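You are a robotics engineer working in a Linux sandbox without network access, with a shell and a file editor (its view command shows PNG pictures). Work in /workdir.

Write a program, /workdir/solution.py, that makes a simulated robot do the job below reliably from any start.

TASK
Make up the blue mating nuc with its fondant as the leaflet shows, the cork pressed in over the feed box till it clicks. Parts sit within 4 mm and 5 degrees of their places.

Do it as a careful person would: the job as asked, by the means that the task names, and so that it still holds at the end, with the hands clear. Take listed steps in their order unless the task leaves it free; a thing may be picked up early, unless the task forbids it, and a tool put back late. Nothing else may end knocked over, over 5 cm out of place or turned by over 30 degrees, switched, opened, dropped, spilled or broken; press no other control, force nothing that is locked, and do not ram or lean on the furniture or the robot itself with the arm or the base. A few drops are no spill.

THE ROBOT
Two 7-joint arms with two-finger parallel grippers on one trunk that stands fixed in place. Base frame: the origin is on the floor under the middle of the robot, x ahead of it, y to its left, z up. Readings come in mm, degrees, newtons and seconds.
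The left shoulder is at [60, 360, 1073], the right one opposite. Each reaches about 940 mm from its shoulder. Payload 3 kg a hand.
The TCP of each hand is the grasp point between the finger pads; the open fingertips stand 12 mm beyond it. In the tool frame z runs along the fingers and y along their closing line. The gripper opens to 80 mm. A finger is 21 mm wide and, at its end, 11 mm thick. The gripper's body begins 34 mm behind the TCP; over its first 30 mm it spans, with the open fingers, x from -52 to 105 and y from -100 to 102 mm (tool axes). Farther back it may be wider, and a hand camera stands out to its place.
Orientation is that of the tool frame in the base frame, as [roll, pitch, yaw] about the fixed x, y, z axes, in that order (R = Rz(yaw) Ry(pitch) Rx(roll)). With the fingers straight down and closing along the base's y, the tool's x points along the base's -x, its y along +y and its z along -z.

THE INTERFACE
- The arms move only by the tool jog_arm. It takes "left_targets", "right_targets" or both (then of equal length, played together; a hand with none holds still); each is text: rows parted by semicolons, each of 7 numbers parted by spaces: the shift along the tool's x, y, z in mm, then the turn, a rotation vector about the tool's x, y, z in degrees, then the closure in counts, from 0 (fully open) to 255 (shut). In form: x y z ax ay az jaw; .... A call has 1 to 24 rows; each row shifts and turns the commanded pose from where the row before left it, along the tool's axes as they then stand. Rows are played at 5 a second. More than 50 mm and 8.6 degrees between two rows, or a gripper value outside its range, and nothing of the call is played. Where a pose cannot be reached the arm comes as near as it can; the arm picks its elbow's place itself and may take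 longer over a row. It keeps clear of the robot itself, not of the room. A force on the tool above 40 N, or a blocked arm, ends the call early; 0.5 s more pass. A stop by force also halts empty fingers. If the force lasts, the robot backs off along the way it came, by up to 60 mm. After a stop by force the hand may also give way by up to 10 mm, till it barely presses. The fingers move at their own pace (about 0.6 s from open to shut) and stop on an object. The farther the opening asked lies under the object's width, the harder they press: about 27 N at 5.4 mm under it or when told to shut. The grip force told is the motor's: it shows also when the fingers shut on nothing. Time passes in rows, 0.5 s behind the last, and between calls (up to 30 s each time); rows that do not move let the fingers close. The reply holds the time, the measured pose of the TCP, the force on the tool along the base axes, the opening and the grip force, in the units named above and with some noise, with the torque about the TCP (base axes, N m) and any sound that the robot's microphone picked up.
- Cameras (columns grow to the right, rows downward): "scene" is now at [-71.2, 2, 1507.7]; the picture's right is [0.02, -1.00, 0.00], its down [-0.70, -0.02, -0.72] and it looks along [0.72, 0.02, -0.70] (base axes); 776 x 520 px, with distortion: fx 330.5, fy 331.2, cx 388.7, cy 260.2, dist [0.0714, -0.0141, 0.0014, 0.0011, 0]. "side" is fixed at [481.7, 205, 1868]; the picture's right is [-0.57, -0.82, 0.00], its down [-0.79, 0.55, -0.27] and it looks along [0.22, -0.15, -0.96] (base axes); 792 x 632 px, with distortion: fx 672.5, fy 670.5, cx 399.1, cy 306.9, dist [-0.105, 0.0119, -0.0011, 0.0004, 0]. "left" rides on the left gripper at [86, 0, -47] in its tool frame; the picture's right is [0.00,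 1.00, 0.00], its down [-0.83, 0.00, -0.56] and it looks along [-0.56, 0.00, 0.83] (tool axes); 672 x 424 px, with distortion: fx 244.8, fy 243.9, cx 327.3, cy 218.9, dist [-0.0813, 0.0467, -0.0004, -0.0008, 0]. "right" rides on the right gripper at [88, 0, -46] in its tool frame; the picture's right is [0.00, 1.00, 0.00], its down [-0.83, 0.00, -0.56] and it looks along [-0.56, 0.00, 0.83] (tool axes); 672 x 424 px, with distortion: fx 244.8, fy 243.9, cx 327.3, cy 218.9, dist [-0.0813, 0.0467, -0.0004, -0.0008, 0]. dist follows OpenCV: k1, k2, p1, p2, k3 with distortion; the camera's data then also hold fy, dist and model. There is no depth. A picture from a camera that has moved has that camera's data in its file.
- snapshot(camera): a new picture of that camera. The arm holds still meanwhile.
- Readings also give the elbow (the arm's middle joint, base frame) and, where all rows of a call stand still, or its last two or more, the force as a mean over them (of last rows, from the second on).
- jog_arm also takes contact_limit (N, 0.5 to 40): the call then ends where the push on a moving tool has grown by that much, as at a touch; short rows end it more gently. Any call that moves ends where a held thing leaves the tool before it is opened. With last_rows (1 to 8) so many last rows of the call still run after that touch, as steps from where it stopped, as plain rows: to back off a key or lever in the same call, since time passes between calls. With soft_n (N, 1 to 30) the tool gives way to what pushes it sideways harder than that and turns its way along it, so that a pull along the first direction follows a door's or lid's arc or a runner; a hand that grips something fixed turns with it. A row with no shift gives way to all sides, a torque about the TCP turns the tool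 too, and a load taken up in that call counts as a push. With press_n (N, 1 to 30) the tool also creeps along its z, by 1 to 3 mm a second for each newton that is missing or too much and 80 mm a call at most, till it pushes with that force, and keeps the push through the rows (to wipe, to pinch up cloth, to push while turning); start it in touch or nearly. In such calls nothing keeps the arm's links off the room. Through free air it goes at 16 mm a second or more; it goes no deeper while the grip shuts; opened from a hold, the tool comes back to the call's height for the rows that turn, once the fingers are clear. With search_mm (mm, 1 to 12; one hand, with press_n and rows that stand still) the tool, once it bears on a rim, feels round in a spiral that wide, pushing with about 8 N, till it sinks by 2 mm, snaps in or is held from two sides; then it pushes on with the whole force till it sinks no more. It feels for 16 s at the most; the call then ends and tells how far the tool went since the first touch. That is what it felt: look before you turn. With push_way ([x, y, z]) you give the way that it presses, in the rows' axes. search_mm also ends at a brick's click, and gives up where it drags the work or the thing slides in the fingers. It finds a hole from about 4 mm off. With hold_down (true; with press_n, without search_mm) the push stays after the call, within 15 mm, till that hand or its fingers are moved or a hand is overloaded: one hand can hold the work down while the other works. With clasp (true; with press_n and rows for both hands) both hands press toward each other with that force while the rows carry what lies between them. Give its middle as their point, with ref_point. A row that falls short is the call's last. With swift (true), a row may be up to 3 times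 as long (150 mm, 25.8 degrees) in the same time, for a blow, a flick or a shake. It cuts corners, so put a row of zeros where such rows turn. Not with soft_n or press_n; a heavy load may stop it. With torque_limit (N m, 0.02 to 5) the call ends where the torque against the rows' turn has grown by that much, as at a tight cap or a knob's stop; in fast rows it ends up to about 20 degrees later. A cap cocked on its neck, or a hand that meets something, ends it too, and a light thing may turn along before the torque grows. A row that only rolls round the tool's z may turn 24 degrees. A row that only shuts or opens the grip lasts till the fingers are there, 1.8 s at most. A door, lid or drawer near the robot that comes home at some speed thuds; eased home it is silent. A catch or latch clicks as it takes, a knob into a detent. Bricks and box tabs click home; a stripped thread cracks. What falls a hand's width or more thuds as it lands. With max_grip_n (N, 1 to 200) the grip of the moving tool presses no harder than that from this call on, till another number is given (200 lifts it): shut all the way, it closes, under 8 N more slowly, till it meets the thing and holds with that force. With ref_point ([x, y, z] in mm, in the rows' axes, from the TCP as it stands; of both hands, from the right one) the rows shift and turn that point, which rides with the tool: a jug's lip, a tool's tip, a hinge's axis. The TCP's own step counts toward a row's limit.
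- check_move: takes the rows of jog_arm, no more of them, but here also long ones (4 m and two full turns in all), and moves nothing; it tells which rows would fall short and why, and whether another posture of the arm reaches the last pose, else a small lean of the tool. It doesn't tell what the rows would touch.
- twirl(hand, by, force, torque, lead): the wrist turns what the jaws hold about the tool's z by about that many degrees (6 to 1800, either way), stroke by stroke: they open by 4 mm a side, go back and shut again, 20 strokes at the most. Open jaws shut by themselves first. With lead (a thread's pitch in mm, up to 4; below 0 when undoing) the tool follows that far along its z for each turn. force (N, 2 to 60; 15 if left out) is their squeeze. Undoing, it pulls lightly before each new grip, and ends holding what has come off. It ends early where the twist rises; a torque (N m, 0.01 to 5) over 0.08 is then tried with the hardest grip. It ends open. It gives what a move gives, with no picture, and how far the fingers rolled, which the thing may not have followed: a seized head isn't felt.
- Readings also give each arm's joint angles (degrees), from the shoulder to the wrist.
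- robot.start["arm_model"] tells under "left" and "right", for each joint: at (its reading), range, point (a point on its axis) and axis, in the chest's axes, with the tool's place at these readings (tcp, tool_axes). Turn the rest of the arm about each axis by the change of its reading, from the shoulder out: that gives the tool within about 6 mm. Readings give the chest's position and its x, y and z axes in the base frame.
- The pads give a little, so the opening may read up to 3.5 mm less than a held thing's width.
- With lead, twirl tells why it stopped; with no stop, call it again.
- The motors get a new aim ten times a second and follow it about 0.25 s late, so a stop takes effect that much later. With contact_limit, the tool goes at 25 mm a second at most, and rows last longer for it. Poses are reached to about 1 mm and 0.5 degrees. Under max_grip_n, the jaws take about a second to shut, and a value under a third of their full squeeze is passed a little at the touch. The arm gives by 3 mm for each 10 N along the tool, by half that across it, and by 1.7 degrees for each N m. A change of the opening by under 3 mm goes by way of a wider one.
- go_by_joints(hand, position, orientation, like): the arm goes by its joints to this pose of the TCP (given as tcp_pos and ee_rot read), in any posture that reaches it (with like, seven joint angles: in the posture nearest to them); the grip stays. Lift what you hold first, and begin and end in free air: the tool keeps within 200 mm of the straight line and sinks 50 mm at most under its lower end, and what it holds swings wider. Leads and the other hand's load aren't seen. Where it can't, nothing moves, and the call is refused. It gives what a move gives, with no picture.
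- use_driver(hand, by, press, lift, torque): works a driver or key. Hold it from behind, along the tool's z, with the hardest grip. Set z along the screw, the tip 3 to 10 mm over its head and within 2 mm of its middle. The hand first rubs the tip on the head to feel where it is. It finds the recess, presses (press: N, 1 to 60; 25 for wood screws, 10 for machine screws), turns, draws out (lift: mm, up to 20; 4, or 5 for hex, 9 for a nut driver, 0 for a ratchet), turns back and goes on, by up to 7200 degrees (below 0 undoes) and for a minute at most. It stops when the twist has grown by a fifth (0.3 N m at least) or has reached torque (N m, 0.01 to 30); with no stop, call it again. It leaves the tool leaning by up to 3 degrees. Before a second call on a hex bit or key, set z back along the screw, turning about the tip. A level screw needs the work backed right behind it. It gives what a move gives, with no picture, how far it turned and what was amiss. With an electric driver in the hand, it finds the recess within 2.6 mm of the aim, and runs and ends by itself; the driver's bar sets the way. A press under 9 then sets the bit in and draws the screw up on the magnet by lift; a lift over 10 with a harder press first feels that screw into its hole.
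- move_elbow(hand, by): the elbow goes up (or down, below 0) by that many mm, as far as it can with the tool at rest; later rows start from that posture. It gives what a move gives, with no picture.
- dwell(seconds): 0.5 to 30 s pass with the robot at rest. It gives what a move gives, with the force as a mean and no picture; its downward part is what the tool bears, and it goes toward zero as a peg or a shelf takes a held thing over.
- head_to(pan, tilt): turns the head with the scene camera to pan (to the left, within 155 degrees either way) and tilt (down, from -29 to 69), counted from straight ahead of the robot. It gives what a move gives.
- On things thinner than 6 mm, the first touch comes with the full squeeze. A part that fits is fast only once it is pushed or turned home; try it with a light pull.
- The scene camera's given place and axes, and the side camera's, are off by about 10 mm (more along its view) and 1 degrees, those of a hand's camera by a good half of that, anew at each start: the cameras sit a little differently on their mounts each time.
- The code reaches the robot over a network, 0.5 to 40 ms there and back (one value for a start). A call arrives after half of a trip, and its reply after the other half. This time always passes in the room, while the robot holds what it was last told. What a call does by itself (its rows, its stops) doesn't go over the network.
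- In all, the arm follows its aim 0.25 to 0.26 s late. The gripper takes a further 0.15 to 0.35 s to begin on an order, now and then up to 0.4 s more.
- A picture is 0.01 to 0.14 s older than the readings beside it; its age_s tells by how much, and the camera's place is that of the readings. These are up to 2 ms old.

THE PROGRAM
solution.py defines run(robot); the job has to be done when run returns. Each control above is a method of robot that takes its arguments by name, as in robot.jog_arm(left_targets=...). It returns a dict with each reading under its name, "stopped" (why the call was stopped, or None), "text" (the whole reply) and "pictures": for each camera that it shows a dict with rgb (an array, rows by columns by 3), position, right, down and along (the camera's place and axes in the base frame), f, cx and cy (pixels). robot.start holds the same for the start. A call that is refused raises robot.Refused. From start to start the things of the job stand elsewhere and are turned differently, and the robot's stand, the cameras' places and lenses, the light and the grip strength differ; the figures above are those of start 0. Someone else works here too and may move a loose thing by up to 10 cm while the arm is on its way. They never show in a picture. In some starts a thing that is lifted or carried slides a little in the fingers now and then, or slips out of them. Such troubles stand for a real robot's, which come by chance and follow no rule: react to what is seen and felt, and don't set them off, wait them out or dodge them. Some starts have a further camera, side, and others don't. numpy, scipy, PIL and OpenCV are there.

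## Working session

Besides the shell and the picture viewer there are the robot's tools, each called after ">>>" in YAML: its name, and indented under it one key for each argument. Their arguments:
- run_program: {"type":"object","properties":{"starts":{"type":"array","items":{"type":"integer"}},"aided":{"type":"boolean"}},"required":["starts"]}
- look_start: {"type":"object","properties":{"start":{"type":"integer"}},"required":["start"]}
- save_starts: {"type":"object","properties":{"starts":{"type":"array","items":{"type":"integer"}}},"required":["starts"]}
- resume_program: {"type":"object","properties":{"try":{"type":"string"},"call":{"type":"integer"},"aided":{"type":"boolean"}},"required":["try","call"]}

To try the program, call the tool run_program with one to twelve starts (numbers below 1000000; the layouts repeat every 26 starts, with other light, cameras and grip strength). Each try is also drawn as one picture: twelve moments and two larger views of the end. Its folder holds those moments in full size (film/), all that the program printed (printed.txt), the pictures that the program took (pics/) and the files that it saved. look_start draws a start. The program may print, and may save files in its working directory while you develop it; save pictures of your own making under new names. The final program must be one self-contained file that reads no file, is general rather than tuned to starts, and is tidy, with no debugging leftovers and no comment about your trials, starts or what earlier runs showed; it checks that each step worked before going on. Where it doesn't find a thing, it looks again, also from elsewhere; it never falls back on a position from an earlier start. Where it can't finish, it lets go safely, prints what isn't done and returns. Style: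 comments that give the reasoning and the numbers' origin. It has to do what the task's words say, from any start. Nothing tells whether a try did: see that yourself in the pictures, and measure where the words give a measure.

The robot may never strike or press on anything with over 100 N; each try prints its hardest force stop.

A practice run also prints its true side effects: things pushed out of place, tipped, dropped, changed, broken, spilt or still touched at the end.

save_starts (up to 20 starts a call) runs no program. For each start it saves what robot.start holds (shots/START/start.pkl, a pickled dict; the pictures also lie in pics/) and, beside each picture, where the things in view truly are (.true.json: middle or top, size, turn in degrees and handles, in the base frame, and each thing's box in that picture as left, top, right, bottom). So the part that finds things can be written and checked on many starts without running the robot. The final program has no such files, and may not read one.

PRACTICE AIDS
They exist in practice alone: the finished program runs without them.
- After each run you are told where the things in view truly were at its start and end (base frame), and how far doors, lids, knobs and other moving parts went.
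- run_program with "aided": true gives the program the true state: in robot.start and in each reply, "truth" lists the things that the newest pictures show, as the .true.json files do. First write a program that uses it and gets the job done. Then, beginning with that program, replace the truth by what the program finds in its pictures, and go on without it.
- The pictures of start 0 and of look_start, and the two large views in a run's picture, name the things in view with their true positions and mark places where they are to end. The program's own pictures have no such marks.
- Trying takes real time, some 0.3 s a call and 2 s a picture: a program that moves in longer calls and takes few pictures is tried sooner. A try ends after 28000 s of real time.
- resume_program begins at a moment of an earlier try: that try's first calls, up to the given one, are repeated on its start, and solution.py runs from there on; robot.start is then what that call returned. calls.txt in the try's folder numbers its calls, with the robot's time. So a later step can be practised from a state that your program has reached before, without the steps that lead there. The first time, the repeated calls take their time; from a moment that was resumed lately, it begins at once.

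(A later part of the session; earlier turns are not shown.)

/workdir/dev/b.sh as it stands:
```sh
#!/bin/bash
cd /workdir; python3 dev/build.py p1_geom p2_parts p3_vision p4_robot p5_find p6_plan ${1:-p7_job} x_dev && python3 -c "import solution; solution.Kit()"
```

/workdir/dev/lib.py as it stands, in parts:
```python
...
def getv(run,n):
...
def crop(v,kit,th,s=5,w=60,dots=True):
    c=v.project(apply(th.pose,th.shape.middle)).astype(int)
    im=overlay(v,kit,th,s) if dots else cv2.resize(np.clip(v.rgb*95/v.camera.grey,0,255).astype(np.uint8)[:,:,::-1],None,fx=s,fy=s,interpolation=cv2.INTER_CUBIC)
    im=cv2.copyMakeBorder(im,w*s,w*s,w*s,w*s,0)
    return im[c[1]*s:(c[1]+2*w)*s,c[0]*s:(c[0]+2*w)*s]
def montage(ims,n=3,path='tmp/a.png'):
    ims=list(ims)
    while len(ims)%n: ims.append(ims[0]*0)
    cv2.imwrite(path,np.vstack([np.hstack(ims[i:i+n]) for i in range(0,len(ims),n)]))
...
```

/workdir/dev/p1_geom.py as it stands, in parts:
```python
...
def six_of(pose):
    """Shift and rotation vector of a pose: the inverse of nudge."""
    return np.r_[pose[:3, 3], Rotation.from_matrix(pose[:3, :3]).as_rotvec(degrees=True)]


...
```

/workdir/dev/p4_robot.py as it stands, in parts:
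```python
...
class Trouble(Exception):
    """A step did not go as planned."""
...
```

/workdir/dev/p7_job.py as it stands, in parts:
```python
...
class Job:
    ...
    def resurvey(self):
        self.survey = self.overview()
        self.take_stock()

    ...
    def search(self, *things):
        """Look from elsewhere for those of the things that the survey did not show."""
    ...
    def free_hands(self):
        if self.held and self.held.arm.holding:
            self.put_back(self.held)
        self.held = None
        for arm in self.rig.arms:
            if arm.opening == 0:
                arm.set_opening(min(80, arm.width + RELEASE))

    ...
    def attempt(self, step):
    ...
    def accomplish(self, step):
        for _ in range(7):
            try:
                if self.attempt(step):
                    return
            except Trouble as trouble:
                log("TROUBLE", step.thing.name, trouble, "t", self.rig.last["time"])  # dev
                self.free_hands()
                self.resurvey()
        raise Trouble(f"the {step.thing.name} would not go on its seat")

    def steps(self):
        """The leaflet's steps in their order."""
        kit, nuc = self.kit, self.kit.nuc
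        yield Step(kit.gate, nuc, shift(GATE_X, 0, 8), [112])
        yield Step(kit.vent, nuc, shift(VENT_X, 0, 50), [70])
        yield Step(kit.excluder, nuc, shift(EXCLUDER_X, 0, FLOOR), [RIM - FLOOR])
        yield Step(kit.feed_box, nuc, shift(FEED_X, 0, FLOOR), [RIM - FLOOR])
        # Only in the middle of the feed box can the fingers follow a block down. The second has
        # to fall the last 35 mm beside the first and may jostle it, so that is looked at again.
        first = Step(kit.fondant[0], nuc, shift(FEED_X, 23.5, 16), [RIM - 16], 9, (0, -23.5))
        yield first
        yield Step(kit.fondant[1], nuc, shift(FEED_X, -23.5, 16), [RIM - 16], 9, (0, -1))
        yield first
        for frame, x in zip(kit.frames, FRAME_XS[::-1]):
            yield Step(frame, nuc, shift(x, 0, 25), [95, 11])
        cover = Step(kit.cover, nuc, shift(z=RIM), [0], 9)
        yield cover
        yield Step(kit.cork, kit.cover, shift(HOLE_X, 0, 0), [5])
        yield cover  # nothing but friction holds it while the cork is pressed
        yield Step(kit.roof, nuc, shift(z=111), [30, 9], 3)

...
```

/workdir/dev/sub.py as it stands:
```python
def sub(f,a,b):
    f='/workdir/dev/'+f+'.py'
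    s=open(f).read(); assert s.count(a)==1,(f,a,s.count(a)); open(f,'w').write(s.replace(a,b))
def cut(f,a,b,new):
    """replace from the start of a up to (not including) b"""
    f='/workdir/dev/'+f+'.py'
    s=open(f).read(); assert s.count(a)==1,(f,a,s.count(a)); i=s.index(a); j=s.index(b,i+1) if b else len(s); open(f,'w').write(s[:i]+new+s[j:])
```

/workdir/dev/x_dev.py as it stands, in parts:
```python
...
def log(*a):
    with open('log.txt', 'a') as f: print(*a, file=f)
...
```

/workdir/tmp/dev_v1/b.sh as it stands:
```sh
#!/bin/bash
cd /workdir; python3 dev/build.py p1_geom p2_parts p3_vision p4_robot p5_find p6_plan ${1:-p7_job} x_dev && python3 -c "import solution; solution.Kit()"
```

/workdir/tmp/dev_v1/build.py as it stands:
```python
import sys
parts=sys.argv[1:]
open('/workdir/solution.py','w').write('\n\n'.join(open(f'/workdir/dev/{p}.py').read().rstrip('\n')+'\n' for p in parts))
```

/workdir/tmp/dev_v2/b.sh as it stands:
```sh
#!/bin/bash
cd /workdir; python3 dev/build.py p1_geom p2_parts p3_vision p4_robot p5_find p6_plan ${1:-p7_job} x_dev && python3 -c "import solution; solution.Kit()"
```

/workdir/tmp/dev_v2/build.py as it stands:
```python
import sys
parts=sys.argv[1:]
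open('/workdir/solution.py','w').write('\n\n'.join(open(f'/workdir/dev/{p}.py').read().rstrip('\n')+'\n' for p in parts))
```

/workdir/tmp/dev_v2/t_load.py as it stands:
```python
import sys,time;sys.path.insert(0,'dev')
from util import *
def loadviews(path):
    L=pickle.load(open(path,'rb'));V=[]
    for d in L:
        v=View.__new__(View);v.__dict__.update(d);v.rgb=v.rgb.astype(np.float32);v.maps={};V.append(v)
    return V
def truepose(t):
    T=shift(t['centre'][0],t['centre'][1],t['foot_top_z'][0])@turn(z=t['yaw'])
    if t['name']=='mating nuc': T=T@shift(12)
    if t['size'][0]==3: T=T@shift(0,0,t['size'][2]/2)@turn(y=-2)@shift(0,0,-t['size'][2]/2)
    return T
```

View /workdir/tmp/leaf.png

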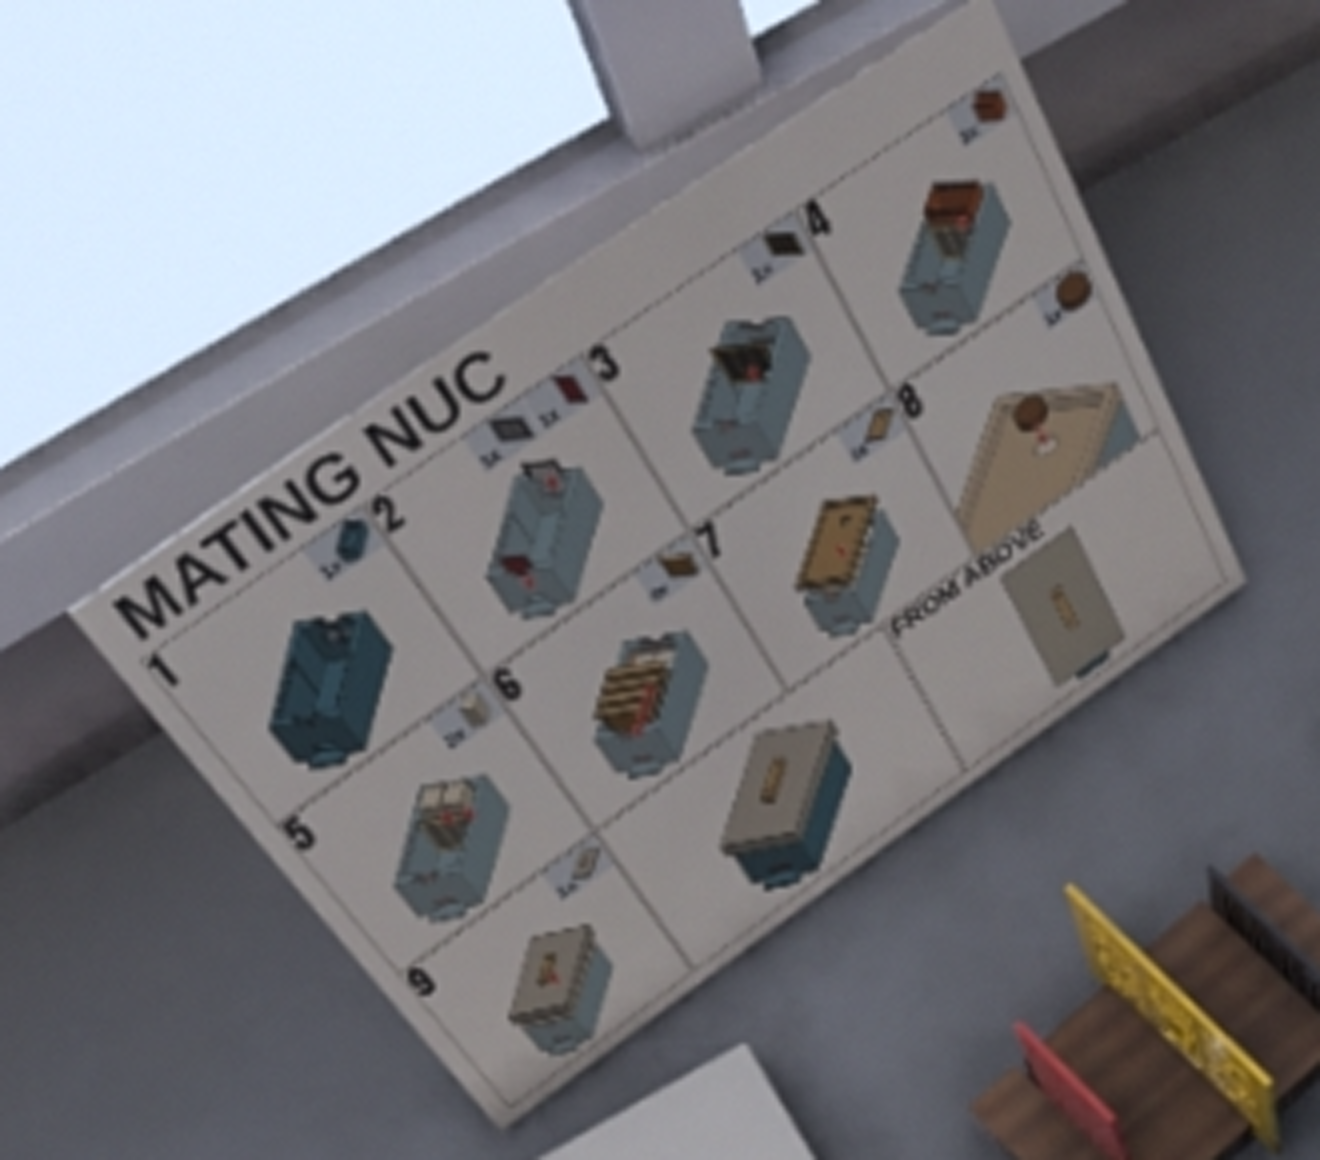

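```bash
cd /workdir; export OMP_NUM_THREADS=1; cat > tmp/v1.py <<'E'
exec(open('dev/lib.py').read())
import re
ims=[];ims2=[]
for run in ('024_start156','024_start162','024_start154','024_start139'):
  for f in sorted(glob.glob(f'runs/{run}/v0[12]*_hold.pkl')):
    n=int(re.search(r'v(\d+)_',f).group(1))
    V,kit,th=getv(run,n)
    if th is kit.feed_box:
        print(run,six_of(th.pose).round())
        ims.append(crop(V[1],kit,th,2,100,False)[::-1,::-1]);ims2.append(crop(V[0],kit,th,1,200,False));break
montage(ims+ims2,4)
E
python3 tmp/v1.py
```

```text
024_start156 [646. -59. 878.  -0.  -0. -92.]
024_start162 [ 632. -141.  881.   -0.   -0.   89.]
024_start154 [625.  71. 877.  -0.   0. -91.]
024_start139 [659.  11. 874.   0.  -0. -90.]
```

View /workdir/tmp/a.png

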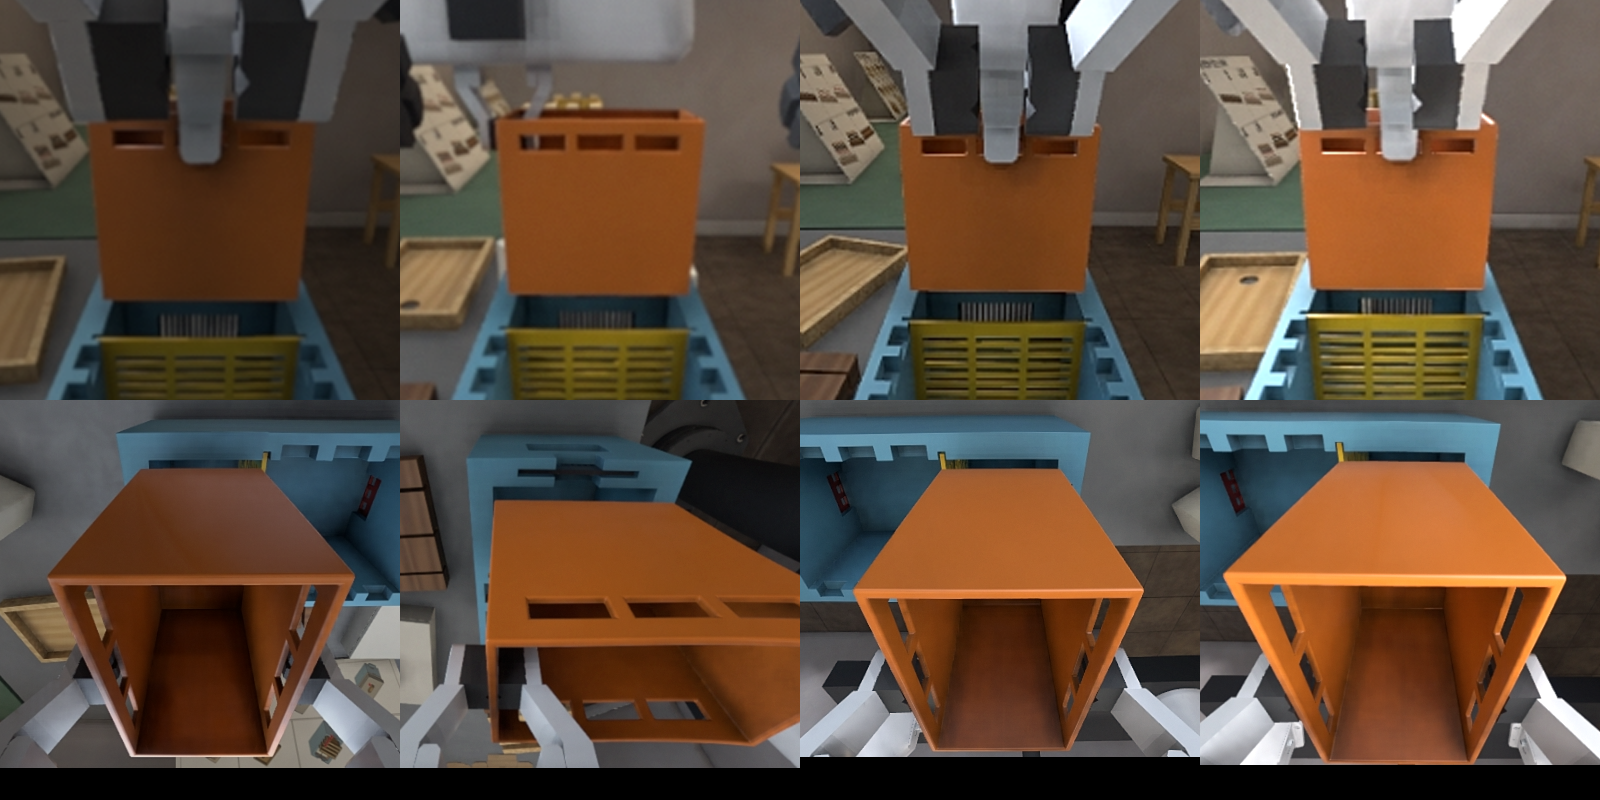

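```bash
cd /workdir; export OMP_NUM_THREADS=1; cat > tmp/e.py <<'E'
exec(open('/workdir/dev/sub.py').read())
cut('p7_job','''        for _ in range(7):
            try:''','''    def steps(self):''','''        """Try till the part sits. After any trouble the hands are emptied and the whole bench is looked over again."""
        troubled = False
        for _ in range(8):
            try:
                if troubled:
                    self.free_hands()
                    self.resurvey()
                    troubled = False
                if self.attempt(step):
                    return
            except Trouble as trouble:
                log("TROUBLE", step.thing.name, trouble, "t", self.rig.last["time"])  # dev
                troubled, reason = True, trouble
        raise reason if troubled else Trouble(f"the {step.thing.name} does not stay on its seat")

''')
E
python3 tmp/e.py; dev/b.sh
```

```text
(no output)
```

>>> run_program:
  starts: [174,149,150,151,153,155,157,158,159,161,163,164]

```text
start 174: the program ran to its end; ended at 589 s after 348 calls; force stops 0; side effects: none; picture: runs/025_start174/film.png
truly, at the start (base frame, mm): mating nuc middle [660.0, 33.0, 800.0], turned -87.0 degrees; comb frame middle [644.0, 365.0, 811.0], turned -95.0 degrees; comb frame middle [640.0, 320.0, 811.0], turned -95.0 degrees; comb frame middle [635.0, 275.0, 811.0], turned -95.0 degrees; comb frame middle [631.0, 230.0, 811.0], turned -95.0 degrees; entrance gate middle [887.0, 91.0, 801.0], turned -109.0 degrees; queen excluder middle [869.0, 39.0, 799.0], turned -109.0 degrees; vent screen middle [851.0, -14.0, 780.0], turned -109.0 degrees; feed box middle [674.0, -185.0, 790.0], turned -94.0 degrees; fondant block middle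 [649.0, -272.0, 783.0], turned -177.0 degrees; fondant block middle [657.0, -445.0, 783.0], turned 55.0 degrees; inner cover middle [849.0, -235.0, 750.0], turned -79.0 degrees; nuc roof middle [848.0, 291.0, 769.0], turned -94.0 degrees; cork middle [639.0, -342.0, 750.0], turned -177.0 degrees; frame stand middle [637.0, 298.0, 796.0], turned -95.0 degrees
truly, at the end (base frame, mm): mating nuc middle [660.0, 33.0, 800.0], turned -87.0 degrees; comb frame middle [657.0, 109.0, 812.0], turned 92.0 degrees; comb frame middle [661.0, 9.0, 812.0], turned 93.0 degrees; comb frame middle [660.0, 42.0, 812.0], turned 93.0 degrees; comb frame middle [657.0, 75.0, 812.0], turned -87.0 degrees; entrance gate middle [655.0, 135.0, 803.0], turned -87.0 degrees; queen excluder middle [661.0, -11.0, 805.0], turned -87.0 degrees; vent screen middle [666.0, -92.0, 824.0], turned -87.0 degrees; feed box middle [663.0, -49.0, 802.0], turned -87.0 degrees; fondant block middle [687.0, -46.0, 799.0], turned -87.0 degrees; fondant block middle [640.0, -49.0, 799.0], turned 93.0 degrees; inner cover middle [660.0, 20.0, 870.0], turned -87.0 degrees; nuc roof middle [660.0, 21.0, 880.0], turned -87.0 degrees; cork middle [664.0, -50.0, 869.0], turned 65.0 degrees; comb honey pack middle [655.0, 720.0, 749.0], turned -85.0 degrees; brown gift box right inner wall middle [690.0, 853.0, 741.0], turned to -0.0 degrees (shut 90.0, open 0.0)
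truly, parts that move: brown gift box right inner wall turns from 90 (shut) to 0 (open) degrees: -0 at the start, -0 to -0 on the way, -0 at the end
The nuc is made up.

start 149: the program ran to its end; ended at 635 s after 377 calls; force stops 0; side effects: none; picture: runs/025_start149/film.png
truly, at the start (base frame, mm): mating nuc middle [661.0, 53.0, 800.0], turned -88.0 degrees; comb frame middle [650.0, 416.0, 811.0], turned -100.0 degrees; comb frame middle [643.0, 372.0, 811.0], turned -100.0 degrees; comb frame middle [635.0, 328.0, 811.0], turned -100.0 degrees; comb frame middle [627.0, 283.0, 811.0], turned -100.0 degrees; entrance gate middle [819.0, 60.0, 801.0], turned -89.0 degrees; queen excluder middle [821.0, 5.0, 799.0], turned -89.0 degrees; vent screen middle [822.0, -51.0, 780.0], turned -89.0 degrees; feed box middle [615.0, -162.0, 790.0], turned -104.0 degrees; fondant block middle [661.0, -257.0, 783.0], turned 14.0 degrees; fondant block middle [675.0, -383.0, 783.0], turned -28.0 degrees; inner cover middle [823.0, -273.0, 750.0], turned -92.0 degrees; nuc roof middle [844.0, 259.0, 769.0], turned -88.0 degrees; cork middle [597.0, -352.0, 750.0], turned 78.0 degrees; frame stand middle [639.0, 350.0, 796.0], turned -100.0 degrees
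truly, at the end (base frame, mm): mating nuc middle [661.0, 53.0, 800.0], turned -87.0 degrees; comb frame middle [659.0, 95.0, 812.0], turned -88.0 degrees; comb frame middle [657.0, 128.0, 812.0], turned -87.0 degrees; comb frame middle [661.0, 62.0, 812.0], turned 93.0 degrees; comb frame middle [663.0, 29.0, 812.0], turned 93.0 degrees; entrance gate middle [656.0, 155.0, 803.0], turned 93.0 degrees; queen excluder middle [664.0, 8.0, 805.0], turned -87.0 degrees; vent screen middle [667.0, -73.0, 824.0], turned -87.0 degrees; feed box middle [664.0, -29.0, 802.0], turned -87.0 degrees; fondant block middle [640.0, -29.0, 799.0], turned 92.0 degrees; fondant block middle [687.0, -27.0, 799.0], turned 93.0 degrees; inner cover middle [662.0, 41.0, 870.0], turned -87.0 degrees; nuc roof middle [661.0, 41.0, 880.0], turned -87.0 degrees; cork middle [665.0, -29.0, 869.0], turned -10.0 degrees; comb honey pack middle [655.0, 720.0, 749.0], turned -85.0 degrees; brown gift box right inner wall middle [690.0, 853.0, 741.0], turned to -0.0 degrees (shut 90.0, open 0.0)
truly, parts that move: brown gift box right inner wall turns from 90 (shut) to 0 (open) degrees: -0 at the start, -0 to -0 on the way, -0 at the end
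The nuc is made up.

start 150: the program ran to its end; ended at 647 s after 381 calls; force stops 0; side effects: none; picture: runs/025_start150/film.png
truly, at the start (base frame, mm): mating nuc middle [658.0, 20.0, 800.0], turned -89.0 degrees; comb frame middle [644.0, 341.0, 811.0], turned -83.0 degrees; comb frame middle [649.0, 296.0, 811.0], turned -83.0 degrees; comb frame middle [654.0, 251.0, 811.0], turned -83.0 degrees; comb frame middle [659.0, 207.0, 811.0], turned -83.0 degrees; entrance gate middle [803.0, 81.0, 801.0], turned -64.0 degrees; queen excluder middle [827.0, 31.0, 799.0], turned -64.0 degrees; vent screen middle [852.0, -19.0, 780.0], turned -64.0 degrees; feed box middle [610.0, -238.0, 790.0], turned -4.0 degrees; fondant block middle [600.0, -361.0, 783.0], turned 169.0 degrees; fondant block middle [737.0, -235.0, 783.0], turned 15.0 degrees; inner cover middle [875.0, -222.0, 750.0], turned -81.0 degrees; nuc roof middle [849.0, 328.0, 769.0], turned -88.0 degrees; cork middle [718.0, -422.0, 750.0], turned 120.0 degrees; frame stand middle [652.0, 274.0, 796.0], turned -83.0 degrees
truly, at the end (base frame, mm): mating nuc middle [658.0, 20.0, 800.0], turned -89.0 degrees; comb frame middle [658.0, 62.0, 812.0], turned -89.0 degrees; comb frame middle [659.0, -4.0, 812.0], turned 91.0 degrees; comb frame middle [658.0, 29.0, 812.0], turned 91.0 degrees; comb frame middle [658.0, 94.0, 812.0], turned -89.0 degrees; entrance gate middle [655.0, 122.0, 803.0], turned -89.0 degrees; queen excluder middle [658.0, -25.0, 805.0], turned -89.0 degrees; vent screen middle [660.0, -106.0, 824.0], turned -89.0 degrees; feed box middle [659.0, -62.0, 802.0], turned -89.0 degrees; fondant block middle [682.0, -61.0, 799.0], turned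 -90.0 degrees; fondant block middle [637.0, -63.0, 799.0], turned 90.0 degrees; inner cover middle [658.0, 8.0, 870.0], turned -89.0 degrees; nuc roof middle [881.0, 151.0, 770.0], turned -83.0 degrees; cork middle [659.0, -62.0, 869.0], turned -9.0 degrees; comb honey pack middle [655.0, 720.0, 749.0], turned -85.0 degrees; brown gift box right inner wall middle [690.0, 853.0, 741.0], turned to -0.0 degrees (shut 90.0, open 0.0)
truly, parts that move: brown gift box right inner wall turns from 90 (shut) to 0 (open) degrees: -0 at the start, -0 to -0 on the way, -0 at the end
Stopped: no hand gets at the roof.
Not in place: roof.

start 151: the program ran to its end; ended at 678 s after 414 calls; force stops 0; side effects: none; picture: runs/025_start151/film.png
truly, at the start (base frame, mm): mating nuc middle [650.0, 62.0, 800.0], turned -94.0 degrees; comb frame middle [629.0, 421.0, 811.0], turned -76.0 degrees; comb frame middle [640.0, 378.0, 811.0], turned -76.0 degrees; comb frame middle [650.0, 334.0, 811.0], turned -76.0 degrees; comb frame middle [661.0, 290.0, 811.0], turned -76.0 degrees; entrance gate middle [816.0, 77.0, 801.0], turned -67.0 degrees; queen excluder middle [837.0, 26.0, 799.0], turned -67.0 degrees; vent screen middle [859.0, -25.0, 780.0], turned -67.0 degrees; feed box middle [619.0, -175.0, 790.0], turned -167.0 degrees; fondant block middle [735.0, -422.0, 783.0], turned 165.0 degrees; fondant block middle [716.0, -215.0, 783.0], turned -114.0 degrees; inner cover middle [832.0, -234.0, 750.0], turned -90.0 degrees; nuc roof middle [839.0, 292.0, 769.0], turned -90.0 degrees; cork middle [606.0, -307.0, 750.0], turned 24.0 degrees; frame stand middle [645.0, 356.0, 796.0], turned -76.0 degrees
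truly, at the end (base frame, mm): mating nuc middle [650.0, 62.0, 800.0], turned -94.0 degrees; comb frame middle [651.0, 71.0, 812.0], turned 86.0 degrees; comb frame middle [655.0, 136.0, 812.0], turned -94.0 degrees; comb frame middle [653.0, 104.0, 812.0], turned 86.0 degrees; comb frame middle [650.0, 38.0, 812.0], turned 86.0 degrees; entrance gate middle [657.0, 163.0, 803.0], turned 86.0 degrees; queen excluder middle [648.0, 17.0, 805.0], turned 86.0 degrees; vent screen middle [640.0, -64.0, 824.0], turned 86.0 degrees; feed box middle [645.0, -21.0, 802.0], turned -94.0 degrees; fondant block middle [622.0, -18.0, 799.0], turned -94.0 degrees; fondant block middle [669.0, -20.0, 799.0], turned -94.0 degrees; inner cover middle [650.0, 50.0, 870.0], turned -94.0 degrees; nuc roof middle [649.0, 49.0, 880.0], turned -94.0 degrees; cork middle [645.0, -20.0, 869.0], turned -90.0 degrees; comb honey pack middle [655.0, 720.0, 749.0], turned -85.0 degrees; brown gift box right inner wall middle [690.0, 853.0, 741.0], turned to -0.0 degrees (shut 90.0, open 0.0)
truly, parts that move: brown gift box right inner wall turns from 90 (shut) to 0 (open) degrees: -0 at the start, -0 to -0 on the way, -0 at the end
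The nuc is made up.

start 153: the program ran to its end; ended at 751 s after 454 calls; force stops 0; side effects: none; picture: runs/025_start153/film.png
truly, at the start (base frame, mm): mating nuc middle [645.0, -32.0, 800.0], turned -92.0 degrees; comb frame middle [651.0, 291.0, 811.0], turned -86.0 degrees; comb frame middle [654.0, 246.0, 811.0], turned -86.0 degrees; comb frame middle [658.0, 202.0, 811.0], turned -86.0 degrees; comb frame middle [661.0, 157.0, 811.0], turned -86.0 degrees; entrance gate middle [841.0, -1.0, 801.0], turned -104.0 degrees; queen excluder middle [828.0, -54.0, 799.0], turned -104.0 degrees; vent screen middle [815.0, -108.0, 780.0], turned -104.0 degrees; feed box middle [616.0, -255.0, 790.0], turned 25.0 degrees; fondant block middle [728.0, -304.0, 783.0], turned 29.0 degrees; fondant block middle [611.0, -384.0, 783.0], turned -44.0 degrees; inner cover middle [852.0, -376.0, 750.0], turned 92.0 degrees; nuc roof middle [845.0, 216.0, 769.0], turned -83.0 degrees; cork middle [723.0, -519.0, 750.0], turned -19.0 degrees; frame stand middle [656.0, 224.0, 796.0], turned -86.0 degrees; comb honey pack middle [655.0, 620.0, 749.0], turned -85.0 degrees
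truly, at the end (base frame, mm): mating nuc middle [645.0, -32.0, 800.0], turned -92.0 degrees; comb frame middle [645.0, -23.0, 812.0], turned -93.0 degrees; comb frame middle [644.0, -56.0, 812.0], turned 88.0 degrees; comb frame middle [647.0, 10.0, 812.0], turned -92.0 degrees; comb frame middle [648.0, 43.0, 812.0], turned 88.0 degrees; entrance gate middle [650.0, 69.0, 803.0], turned -92.0 degrees; queen excluder middle [644.0, -76.0, 805.0], turned -92.0 degrees; vent screen middle [640.0, -158.0, 824.0], turned -92.0 degrees; feed box middle [642.0, -114.0, 802.0], turned -92.0 degrees; fondant block middle [619.0, -112.0, 799.0], turned 88.0 degrees; fondant block middle [667.0, -114.0, 799.0], turned 88.0 degrees; inner cover middle [645.0, -45.0, 870.0], turned -92.0 degrees; nuc roof middle [643.0, -45.0, 880.0], turned -92.0 degrees; cork middle [642.0, -115.0, 869.0], turned 169.0 degrees; comb honey pack middle [655.0, 620.0, 749.0], turned -85.0 degrees; brown gift box right inner wall middle [690.0, 753.0, 741.0], turned to -0.0 degrees (shut 90.0, open 0.0)
truly, parts that move: brown gift box right inner wall turns from 90 (shut) to 0 (open) degrees: -0 at the start, -0 to -0 on the way, -0 at the end
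The nuc is made up.

start 155: the program ran to its end; ended at 657 s after 398 calls; force stops 0; side effects: none; picture: runs/025_start155/film.png
truly, at the start (base frame, mm): mating nuc middle [632.0, 57.0, 800.0], turned -87.0 degrees; comb frame middle [625.0, 411.0, 811.0], turned -93.0 degrees; comb frame middle [623.0, 366.0, 811.0], turned -93.0 degrees; comb frame middle [620.0, 321.0, 811.0], turned -93.0 degrees; comb frame middle [618.0, 277.0, 811.0], turned -93.0 degrees; entrance gate middle [828.0, 93.0, 801.0], turned -68.0 degrees; queen excluder middle [848.0, 42.0, 799.0], turned -68.0 degrees; vent screen middle [869.0, -10.0, 780.0], turned -68.0 degrees; feed box middle [677.0, -416.0, 790.0], turned -145.0 degrees; fondant block middle [600.0, -279.0, 783.0], turned -34.0 degrees; fondant block middle [686.0, -263.0, 783.0], turned 89.0 degrees; inner cover middle [843.0, -214.0, 750.0], turned -82.0 degrees; nuc roof middle [820.0, 314.0, 769.0], turned -90.0 degrees; cork middle [686.0, -150.0, 750.0], turned -13.0 degrees; frame stand middle [622.0, 344.0, 796.0], turned -93.0 degrees
truly, at the end (base frame, mm): mating nuc middle [632.0, 57.0, 800.0], turned -87.0 degrees; comb frame middle [631.0, 100.0, 812.0], turned 93.0 degrees; comb frame middle [628.0, 132.0, 812.0], turned -87.0 degrees; comb frame middle [631.0, 66.0, 812.0], turned -86.0 degrees; comb frame middle [633.0, 32.0, 812.0], turned 93.0 degrees; entrance gate middle [626.0, 158.0, 803.0], turned 93.0 degrees; queen excluder middle [634.0, 12.0, 805.0], turned -87.0 degrees; vent screen middle [640.0, -69.0, 824.0], turned -87.0 degrees; feed box middle [637.0, -25.0, 802.0], turned -86.0 degrees; fondant block middle [614.0, -25.0, 799.0], turned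 93.0 degrees; fondant block middle [659.0, -22.0, 799.0], turned 94.0 degrees; inner cover middle [633.0, 44.0, 870.0], turned -87.0 degrees; nuc roof middle [634.0, 45.0, 880.0], turned -87.0 degrees; cork middle [637.0, -25.0, 869.0], turned 10.0 degrees; comb honey pack middle [655.0, 720.0, 749.0], turned -85.0 degrees; brown gift box right inner wall middle [690.0, 853.0, 741.0], turned to -0.0 degrees (shut 90.0, open 0.0)
truly, parts that move: brown gift box right inner wall turns from 90 (shut) to 0 (open) degrees: -0 at the start, -0 to -0 on the way, -0 at the end
The nuc is made up.

start 157: the program ran to its end; ended at 668 s after 393 calls; force stops 0; side effects: none; picture: runs/025_start157/film.png
truly, at the start (base frame, mm): mating nuc middle [644.0, 18.0, 800.0], turned -99.0 degrees; comb frame middle [630.0, 403.0, 811.0], turned -83.0 degrees; comb frame middle [635.0, 358.0, 811.0], turned -83.0 degrees; comb frame middle [641.0, 314.0, 811.0], turned -83.0 degrees; comb frame middle [647.0, 269.0, 811.0], turned -83.0 degrees; entrance gate middle [828.0, 118.0, 801.0], turned -87.0 degrees; queen excluder middle [830.0, 63.0, 799.0], turned -87.0 degrees; vent screen middle [833.0, 8.0, 780.0], turned -87.0 degrees; feed box middle [716.0, -277.0, 790.0], turned 15.0 degrees; fondant block middle [774.0, -409.0, 783.0], turned -121.0 degrees; fondant block middle [704.0, -171.0, 783.0], turned 179.0 degrees; inner cover middle [889.0, -185.0, 750.0], turned -84.0 degrees; nuc roof middle [860.0, 364.0, 769.0], turned -75.0 degrees; cork middle [609.0, -236.0, 750.0], turned -169.0 degrees; frame stand middle [638.0, 336.0, 796.0], turned -83.0 degrees; slotted block middle [830.0, 61.0, 753.0], turned -87.0 degrees
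truly, at the end (base frame, mm): mating nuc middle [644.0, 18.0, 800.0], turned -99.0 degrees; comb frame middle [651.0, 60.0, 812.0], turned 81.0 degrees; comb frame middle [654.0, 92.0, 812.0], turned -99.0 degrees; comb frame middle [640.0, -5.0, 812.0], turned 81.0 degrees; comb frame middle [645.0, 27.0, 812.0], turned 81.0 degrees; entrance gate middle [659.0, 119.0, 803.0], turned 81.0 degrees; queen excluder middle [636.0, -25.0, 805.0], turned -98.0 degrees; vent screen middle [625.0, -106.0, 824.0], turned -99.0 degrees; feed box middle [631.0, -63.0, 802.0], turned 81.0 degrees; fondant block middle [653.0, -66.0, 799.0], turned -99.0 degrees; fondant block middle [608.0, -58.0, 799.0], turned 81.0 degrees; inner cover middle [640.0, 5.0, 870.0], turned -99.0 degrees; nuc roof middle [642.0, 5.0, 880.0], turned -99.0 degrees; cork middle [629.0, -64.0, 869.0], turned 82.0 degrees; comb honey pack middle [655.0, 720.0, 749.0], turned -85.0 degrees; brown gift box right inner wall middle [690.0, 853.0, 741.0], turned to -0.0 degrees (shut 90.0, open 0.0)
truly, parts that move: brown gift box right inner wall turns from 90 (shut) to 0 (open) degrees: -0 at the start, -0 to -0 on the way, -0 at the end
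The nuc is made up.

start 158: the program ran to its end; ended at 669 s after 365 calls; force stops 0; side effects: none; picture: runs/025_start158/film.png
truly, at the start (base frame, mm): mating nuc middle [645.0, -66.0, 800.0], turned -92.0 degrees; comb frame middle [649.0, 288.0, 811.0], turned -91.0 degrees; comb frame middle [648.0, 243.0, 811.0], turned -91.0 degrees; comb frame middle [647.0, 198.0, 811.0], turned -91.0 degrees; comb frame middle [646.0, 153.0, 811.0], turned -91.0 degrees; entrance gate middle [839.0, -8.0, 801.0], turned -62.0 degrees; queen excluder middle [865.0, -56.0, 799.0], turned -62.0 degrees; vent screen middle [891.0, -106.0, 780.0], turned -62.0 degrees; feed box middle [648.0, -268.0, 790.0], turned -75.0 degrees; fondant block middle [623.0, -356.0, 783.0], turned 179.0 degrees; fondant block middle [642.0, -445.0, 783.0], turned -180.0 degrees; inner cover middle [840.0, -372.0, 750.0], turned -99.0 degrees; nuc roof middle [822.0, 296.0, 769.0], turned 93.0 degrees; cork middle [593.0, -512.0, 750.0], turned -120.0 degrees; frame stand middle [647.0, 221.0, 796.0], turned -91.0 degrees
truly, at the end (base frame, mm): mating nuc middle [645.0, -66.0, 800.0], turned -92.0 degrees; comb frame middle [645.0, -90.0, 812.0], turned 88.0 degrees; comb frame middle [645.0, -57.0, 812.0], turned -92.0 degrees; comb frame middle [646.0, -24.0, 812.0], turned -92.0 degrees; comb frame middle [631.0, 108.0, 786.0], turned -71.0 degrees; entrance gate middle [648.0, 36.0, 803.0], turned -92.0 degrees; queen excluder middle [643.0, -111.0, 805.0], turned -92.0 degrees; vent screen middle [641.0, -192.0, 824.0], turned 88.0 degrees; feed box middle [643.0, -148.0, 802.0], turned -92.0 degrees; fondant block middle [665.0, -148.0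, 799.0], turned -92.0 degrees; fondant block middle [619.0, -146.0, 799.0], turned -92.0 degrees; inner cover middle [840.0, -372.0, 750.0], turned -99.0 degrees; nuc roof middle [822.0, 296.0, 769.0], turned 93.0 degrees; cork middle [593.0, -512.0, 750.0], turned -120.0 degrees; comb honey pack middle [655.0, 620.0, 749.0], turned -85.0 degrees; brown gift box right inner wall middle [690.0, 753.0, 741.0], turned to -0.0 degrees (shut 90.0, open 0.0)
truly, parts that move: brown gift box right inner wall turns from 90 (shut) to 0 (open) degrees: -0 at the start, -0 to -0 on the way, -0 at the end
Stopped: the comb frame is not where it was.
Not in place: roof, inner cover, comb frame, cork.

start 159: the program ran to its end; ended at 663 s after 397 calls; force stops 0; side effects: none; picture: runs/025_start159/film.png
truly, at the start (base frame, mm): mating nuc middle [676.0, -74.0, 800.0], turned -94.0 degrees; comb frame middle [642.0, 325.0, 811.0], turned -83.0 degrees; comb frame middle [648.0, 280.0, 811.0], turned -83.0 degrees; comb frame middle [653.0, 236.0, 811.0], turned -83.0 degrees; comb frame middle [659.0, 191.0, 811.0], turned -83.0 degrees; entrance gate middle [837.0, 24.0, 801.0], turned -90.0 degrees; queen excluder middle [836.0, -31.0, 799.0], turned -90.0 degrees; vent screen middle [836.0, -87.0, 780.0], turned -90.0 degrees; feed box middle [629.0, -281.0, 790.0], turned 96.0 degrees; fondant block middle [595.0, -371.0, 783.0], turned -24.0 degrees; fondant block middle [629.0, -546.0, 783.0], turned -45.0 degrees; inner cover middle [843.0, -437.0, 750.0], turned -4.0 degrees; nuc roof middle [829.0, 291.0, 769.0], turned 89.0 degrees; cork middle [605.0, -455.0, 750.0], turned 57.0 degrees; frame stand middle [651.0, 258.0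, 796.0], turned -83.0 degrees
truly, at the end (base frame, mm): mating nuc middle [676.0, -74.0, 800.0], turned -94.0 degrees; comb frame middle [680.0, -32.0, 812.0], turned 86.0 degrees; comb frame middle [674.0, -98.0, 812.0], turned -94.0 degrees; comb frame middle [678.0, -64.0, 812.0], turned 86.0 degrees; comb frame middle [682.0, 1.0, 812.0], turned 86.0 degrees; entrance gate middle [684.0, 28.0, 803.0], turned -94.0 degrees; queen excluder middle [674.0, -118.0, 805.0], turned -94.0 degrees; vent screen middle [667.0, -199.0, 824.0], turned -94.0 degrees; feed box middle [671.0, -156.0, 802.0], turned 85.0 degrees; fondant block middle [648.0, -154.0, 799.0], turned 86.0 degrees; fondant block middle [694.0, -156.0, 799.0], turned 86.0 degrees; inner cover middle [675.0, -87.0, 870.0], turned -94.0 degrees; nuc roof middle [674.0, -87.0, 880.0], turned 86.0 degrees; cork middle [671.0, -156.0, 869.0], turned 123.0 degrees; comb honey pack middle [655.0, 620.0, 749.0], turned -85.0 degrees; brown gift box right inner wall middle [690.0, 753.0, 741.0], turned to -0.0 degrees (shut 90.0, open 0.0)
truly, parts that move: brown gift box right inner wall turns from 90 (shut) to 0 (open) degrees: -0 at the start, -0 to -0 on the way, -0 at the end
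The nuc is made up.

start 161: the program ran to its end; ended at 647 s after 382 calls; force stops 0; side effects: none; picture: runs/025_start161/film.png
truly, at the start (base frame, mm): mating nuc middle [638.0, -58.0, 800.0], turned -88.0 degrees; comb frame middle [666.0, 276.0, 811.0], turned -95.0 degrees; comb frame middle [662.0, 231.0, 811.0], turned -95.0 degrees; comb frame middle [658.0, 186.0, 811.0], turned -95.0 degrees; comb frame middle [653.0, 142.0, 811.0], turned -95.0 degrees; entrance gate middle [861.0, -9.0, 801.0], turned -81.0 degrees; queen excluder middle [870.0, -64.0, 799.0], turned -81.0 degrees; vent screen middle [879.0, -119.0, 780.0], turned -81.0 degrees; feed box middle [612.0, -350.0, 790.0], turned 173.0 degrees; fondant block middle [702.0, -247.0, 783.0], turned 72.0 degrees; fondant block middle [654.0, -472.0, 783.0], turned -83.0 degrees; inner cover middle [857.0, -339.0, 750.0], turned -91.0 degrees; nuc roof middle [839.0, 194.0, 769.0], turned -92.0 degrees; cork middle [735.0, -419.0, 750.0], turned 38.0 degrees; frame stand middle [660.0, 209.0, 796.0], turned -95.0 degrees; comb honey pack middle [655.0, 620.0, 749.0], turned -85.0 degrees
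truly, at the end (base frame, mm): mating nuc middle [638.0, -58.0, 800.0], turned -88.0 degrees; comb frame middle [639.0, -82.0, 812.0], turned 92.0 degrees; comb frame middle [637.0, -49.0, 812.0], turned 92.0 degrees; comb frame middle [635.0, 17.0, 812.0], turned 92.0 degrees; comb frame middle [635.0, -16.0, 812.0], turned 92.0 degrees; entrance gate middle [634.0, 45.0, 803.0], turned -88.0 degrees; queen excluder middle [639.0, -101.0, 805.0], turned -88.0 degrees; vent screen middle [643.0, -183.0, 824.0], turned -88.0 degrees; feed box middle [641.0, -140.0, 802.0], turned -88.0 degrees; fondant block middle [617.0, -140.0, 799.0], turned 92.0 degrees; fondant block middle [663.0, -138.0, 799.0], turned 91.0 degrees; inner cover middle [638.0, -70.0, 870.0], turned -88.0 degrees; nuc roof middle [639.0, -71.0, 880.0], turned -88.0 degrees; cork middle [641.0, -140.0, 869.0], turned -170.0 degrees; comb honey pack middle [655.0, 620.0, 749.0], turned -85.0 degrees; brown gift box right inner wall middle [690.0, 753.0, 741.0], turned to -0.0 degrees (shut 90.0, open 0.0)
truly, parts that move: brown gift box right inner wall turns from 90 (shut) to 0 (open) degrees: -0 at the start, -0 to -0 on the way, -0 at the end
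The nuc is made up.

start 163: the program ran to its end; ended at 631 s after 386 calls; force stops 0; side effects: none; picture: runs/025_start163/film.png
truly, at the start (base frame, mm): mating nuc middle [654.0, 39.0, 800.0], turned -92.0 degrees; comb frame middle [668.0, 424.0, 811.0], turned -92.0 degrees; comb frame middle [667.0, 379.0, 811.0], turned -92.0 degrees; comb frame middle [665.0, 334.0, 811.0], turned -92.0 degrees; comb frame middle [663.0, 289.0, 811.0], turned -92.0 degrees; entrance gate middle [834.0, 33.0, 801.0], turned -71.0 degrees; queen excluder middle [852.0, -20.0, 799.0], turned -71.0 degrees; vent screen middle [871.0, -72.0, 780.0], turned -71.0 degrees; feed box middle [628.0, -155.0, 790.0], turned -87.0 degrees; fondant block middle [667.0, -250.0, 783.0], turned -162.0 degrees; fondant block middle [650.0, -325.0, 783.0], turned -70.0 degrees; inner cover middle [839.0, -295.0, 750.0], turned -110.0 degrees; nuc roof middle [855.0, 308.0, 769.0], turned -92.0 degrees; cork middle [632.0, -399.0, 750.0], turned 81.0 degrees; frame stand middle [666.0, 356.0, 796.0], turned -92.0 degrees; slotted block middle [853.0, -21.0, 753.0], turned -71.0 degrees
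truly, at the end (base frame, mm): mating nuc middle [655.0, 39.0, 800.0], turned -92.0 degrees; comb frame middle [657.0, 81.0, 812.0], turned 88.0 degrees; comb frame middle [657.0, 114.0, 812.0], turned -92.0 degrees; comb frame middle [655.0, 48.0, 812.0], turned -92.0 degrees; comb frame middle [653.0, 15.0, 812.0], turned -92.0 degrees; entrance gate middle [659.0, 141.0, 803.0], turned 88.0 degrees; queen excluder middle [654.0, -5.0, 805.0], turned -92.0 degrees; vent screen middle [650.0, -87.0, 824.0], turned -93.0 degrees; feed box middle [652.0, -43.0, 802.0], turned -93.0 degrees; fondant block middle [676.0, -43.0, 799.0], turned -92.0 degrees; fondant block middle [627.0, -42.0, 799.0], turned 88.0 degrees; inner cover middle [654.0, 27.0, 870.0], turned -92.0 degrees; nuc roof middle [655.0, 27.0, 880.0], turned -92.0 degrees; cork middle [651.0, -43.0, 869.0], turned 139.0 degrees; comb honey pack middle [655.0, 720.0, 749.0], turned -85.0 degrees; brown gift box right inner wall middle [690.0, 853.0, 741.0], turned to -0.0 degrees (shut 90.0, open 0.0)
truly, parts that move: brown gift box right inner wall turns from 90 (shut) to 0 (open) degrees: -0 at the start, -0 to -0 on the way, -0 at the end
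The nuc is made up.

start 164: the program ran to its end; ended at 742 s after 410 calls; force stops 0; side effects: none; picture: runs/025_start164/film.png
truly, at the start (base frame, mm): mating nuc middle [658.0, -172.0, 800.0], turned -79.0 degrees; comb frame middle [641.0, 170.0, 811.0], turned -88.0 degrees; comb frame middle [643.0, 125.0, 811.0], turned -88.0 degrees; comb frame middle [644.0, 80.0, 811.0], turned -88.0 degrees; comb frame middle [646.0, 35.0, 811.0], turned -88.0 degrees; entrance gate middle [830.0, -86.0, 801.0], turned -84.0 degrees; queen excluder middle [836.0, -141.0, 799.0], turned -84.0 degrees; vent screen middle [842.0, -196.0, 780.0], turned -84.0 degrees; feed box middle [614.0, -469.0, 790.0], turned 171.0 degrees; fondant block middle [895.0, -285.0, 783.0], turned 68.0 degrees; fondant block middle [597.0, -591.0, 783.0], turned 140.0 degrees; inner cover middle [920.0, -483.0, 750.0], turned 12.0 degrees; nuc roof middle [831.0, 195.0, 769.0], turned 84.0 degrees; cork middle [726.0, -429.0, 750.0], turned 175.0 degrees; frame stand middle [643.0, 103.0, 796.0], turned -88.0 degrees
truly, at the end (base frame, mm): mating nuc middle [658.0, -172.0, 800.0], turned -79.0 degrees; comb frame middle [643.0, -98.0, 812.0], turned 100.0 degrees; comb frame middle [650.0, -131.0, 812.0], turned 101.0 degrees; comb frame middle [656.0, -163.0, 812.0], turned 101.0 degrees; comb frame middle [663.0, -196.0, 812.0], turned 101.0 degrees; entrance gate middle [639.0, -72.0, 803.0], turned -79.0 degrees; queen excluder middle [667.0, -215.0, 805.0], turned 101.0 degrees; vent screen middle [682.0, -295.0, 824.0], turned 101.0 degrees; feed box middle [673.0, -251.0, 802.0], turned 101.0 degrees; fondant block middle [650.0, -255.0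, 799.0], turned 100.0 degrees; fondant block middle [698.0, -248.0, 799.0], turned -79.0 degrees; inner cover middle [660.0, -184.0, 870.0], turned -79.0 degrees; nuc roof middle [661.0, -183.0, 880.0], turned 101.0 degrees; cork middle [673.0, -252.0, 869.0], turned -75.0 degrees; brown gift box right front ear middle [612.0, 724.0, 741.0], turned to -0.0 degrees (shut 90.0, open 0.0); brown gift box right inner wall middle [690.0, 653.0, 741.0], turned to -0.0 degrees (shut 90.0, open 0.0)
truly, parts that move: brown gift box right front ear turns from 90 (shut) to 0 (open) degrees: -0 at the start, -0 to -0 on the way, -0 at the end; brown gift box right inner wall turns from 90 (shut) to 0 (open) degrees: -0 at the start, -0 to -0 on the way, -0 at the end
The nuc is made up.
```

```bash
cd /workdir; export OMP_NUM_THREADS=1; awk '/STEP roof/{p=1} p' runs/025_start150/log.txt | grep -v "found \(nuc\|frame\)\|  at " | sed 's/  */ /g' | cut -c1-150 | head -24; echo; tac runs/025_start158/log.txt | awk '{print} /STEP comb/{exit}' | tac | grep -v "found \(nuc\|roof\|inner\|slot\|cork\)" | sed 's/  */ /g' | cut -c1-150 | head -36; grep -h "TROUBLE" runs/025*/log.txt | sed 's/ t [0-9.]*$//' | sort | uniq -c; python3 - <<'E'
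import cv2,numpy as np
a=cv2.imread('runs/025_start150/film.png');b=cv2.imread('runs/025_start158/film.png')
cv2.imwrite('tmp/a.png',np.vstack([a[600:],b[600:]]))
E
```

```text
STEP roof t 556.8
 plan left [849.4 328.3 790. 0. 0. -87.7] open 36 price 4.9
 [v60]
 see roof [ 0.1 0.1 -0.1] 1.0
 [v61]
 see roof [-0.5 -0.1 -0.1] 0.65
 grip 19.7 40.3 [-0.4, -0.1, 0.5]
 STOP left row 14 (left hand): the held thing left the tool [672.6 26.4 964.8] goal [657.6 7.4 951. ] [0.2, -1.6, 0.1]
TROUBLE roof the part slipped out t 576.7
 found roof [894.8 150.9 97.1] 0.54
 found slotted block [ 492.2 -204.8 88.7] 0.21
 [v62]
TROUBLE roof no hand gets at the roof t 585.1
 found roof [895.2 146.8 97.2] 0.55
 found slotted block [500.5 -56.6 89.2] 0.24
 [v63]
TROUBLE roof no hand gets at the roof t 592.4
 found roof [896.1 139.7 97.3] 0.58
 found slotted block [500.5 -56.6 89.1] 0.24
 [v64]
TROUBLE roof no hand gets at the roof t 599.9
 found roof [894.8 151. 97.2] 0.56
 found slotted block [500.5 -56.4 89.2] 0.23
 [v65]

STEP comb frame t 503.7
 at left 510.5 [ 541. 120. 1021. -0. 25. -180.] [ 21. -6. 6. 140. -26. 25. -131.]
 found comb frame [629.7 131.3 107.2] 0.52
 plan left [ 629.7 131.3 856. 0. 0. -162.8] open 36 price 4.0
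 at left 515.2 [ 630. 131. 987. 0. 0. -163.] [ 18. 16. 4. 110. -1. 54. -140.]
 [v47]
 see comb frame [-0.9 0. -0.1] 0.48
 shifted? comb frame [ 0. -20.] [48. 38.]
 [v48]
 see comb frame [ 4. -1.1 -0.6] 0.23
 found comb frame [ 503.5 -150.8 90.1] 0.64
TROUBLE comb frame the comb frame is not where it was t 517.3
 at left 520.7 [ 654. 280. 1112. 0. 34. -180.] [ 13. -5. -6. 131. -13. 21. -162.]
 at right 524.7 [ 654. -280. 1112. 0. 34. 180.] [ -3. -6. 11. 131. -9. 21. -164.]
 found comb frame [639.7 149.3 108.8] 0.23
 found frame stand [646.9 220.4 88.5] 0.64
 [v49]
 at left 530.2 [ 541. 120. 1021. -0. 25. -180.] [ 19. -6. 8. 140. -26. 25. -132.]
 found comb frame [614.1 126.6 107.8] 0.58
 plan left [614.1 126.6 856. 0. 0. 17.8] open 32 price 6.5
 at left 540.6 [614. 127. 987. 0. 0. 18.] [ 22. 14. 1. 113. -0. 53. 41.]
 [v50]
 see comb frame [ 0.5 -1.2 -0.6] 0.41
 shifted? comb frame [ 0. 18.] [41. 38.]
 [v51]
 see comb frame [-0.6 -4.4 0.1] 0.32
 found comb frame [585.9 117.7 107.3] 0.38
TROUBLE comb frame the comb frame is not where it was t 542.5
 at left 551.2 [ 654. 280. 1112. 0. 34. -180.] [ 7. -5. 0. 131. -12. 21. -162.]
 at right 552.2 [ 654. -280. 1112. 0. 34. 180.] [ -3. -6. 11. 131. -9. 21. -164.]
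 found comb frame [639.7 149.1 108.8] 0.24
 found frame stand [647.1 220. 88.4] 0.66
 [v52]
 at left 556.7 [ 541. 120. 1021. -0. 25. -180.] [ 13. -6. 14. 140. -24. 25. -132.]
 found comb frame [629.6 131.4 107.1] 0.53
 plan left [ 629.6 131.4 856. 0. 0. -162.9] open 36 price 4.0
      1 TROUBLE comb frame no hand gets at the comb frame
      7 TROUBLE comb frame the comb frame is not where it was
      1 TROUBLE comb frame the part slipped out
      2 TROUBLE inner cover the inner cover is not where it was
      7 TROUBLE roof no hand gets at the roof
      1 TROUBLE roof the part slipped out
```

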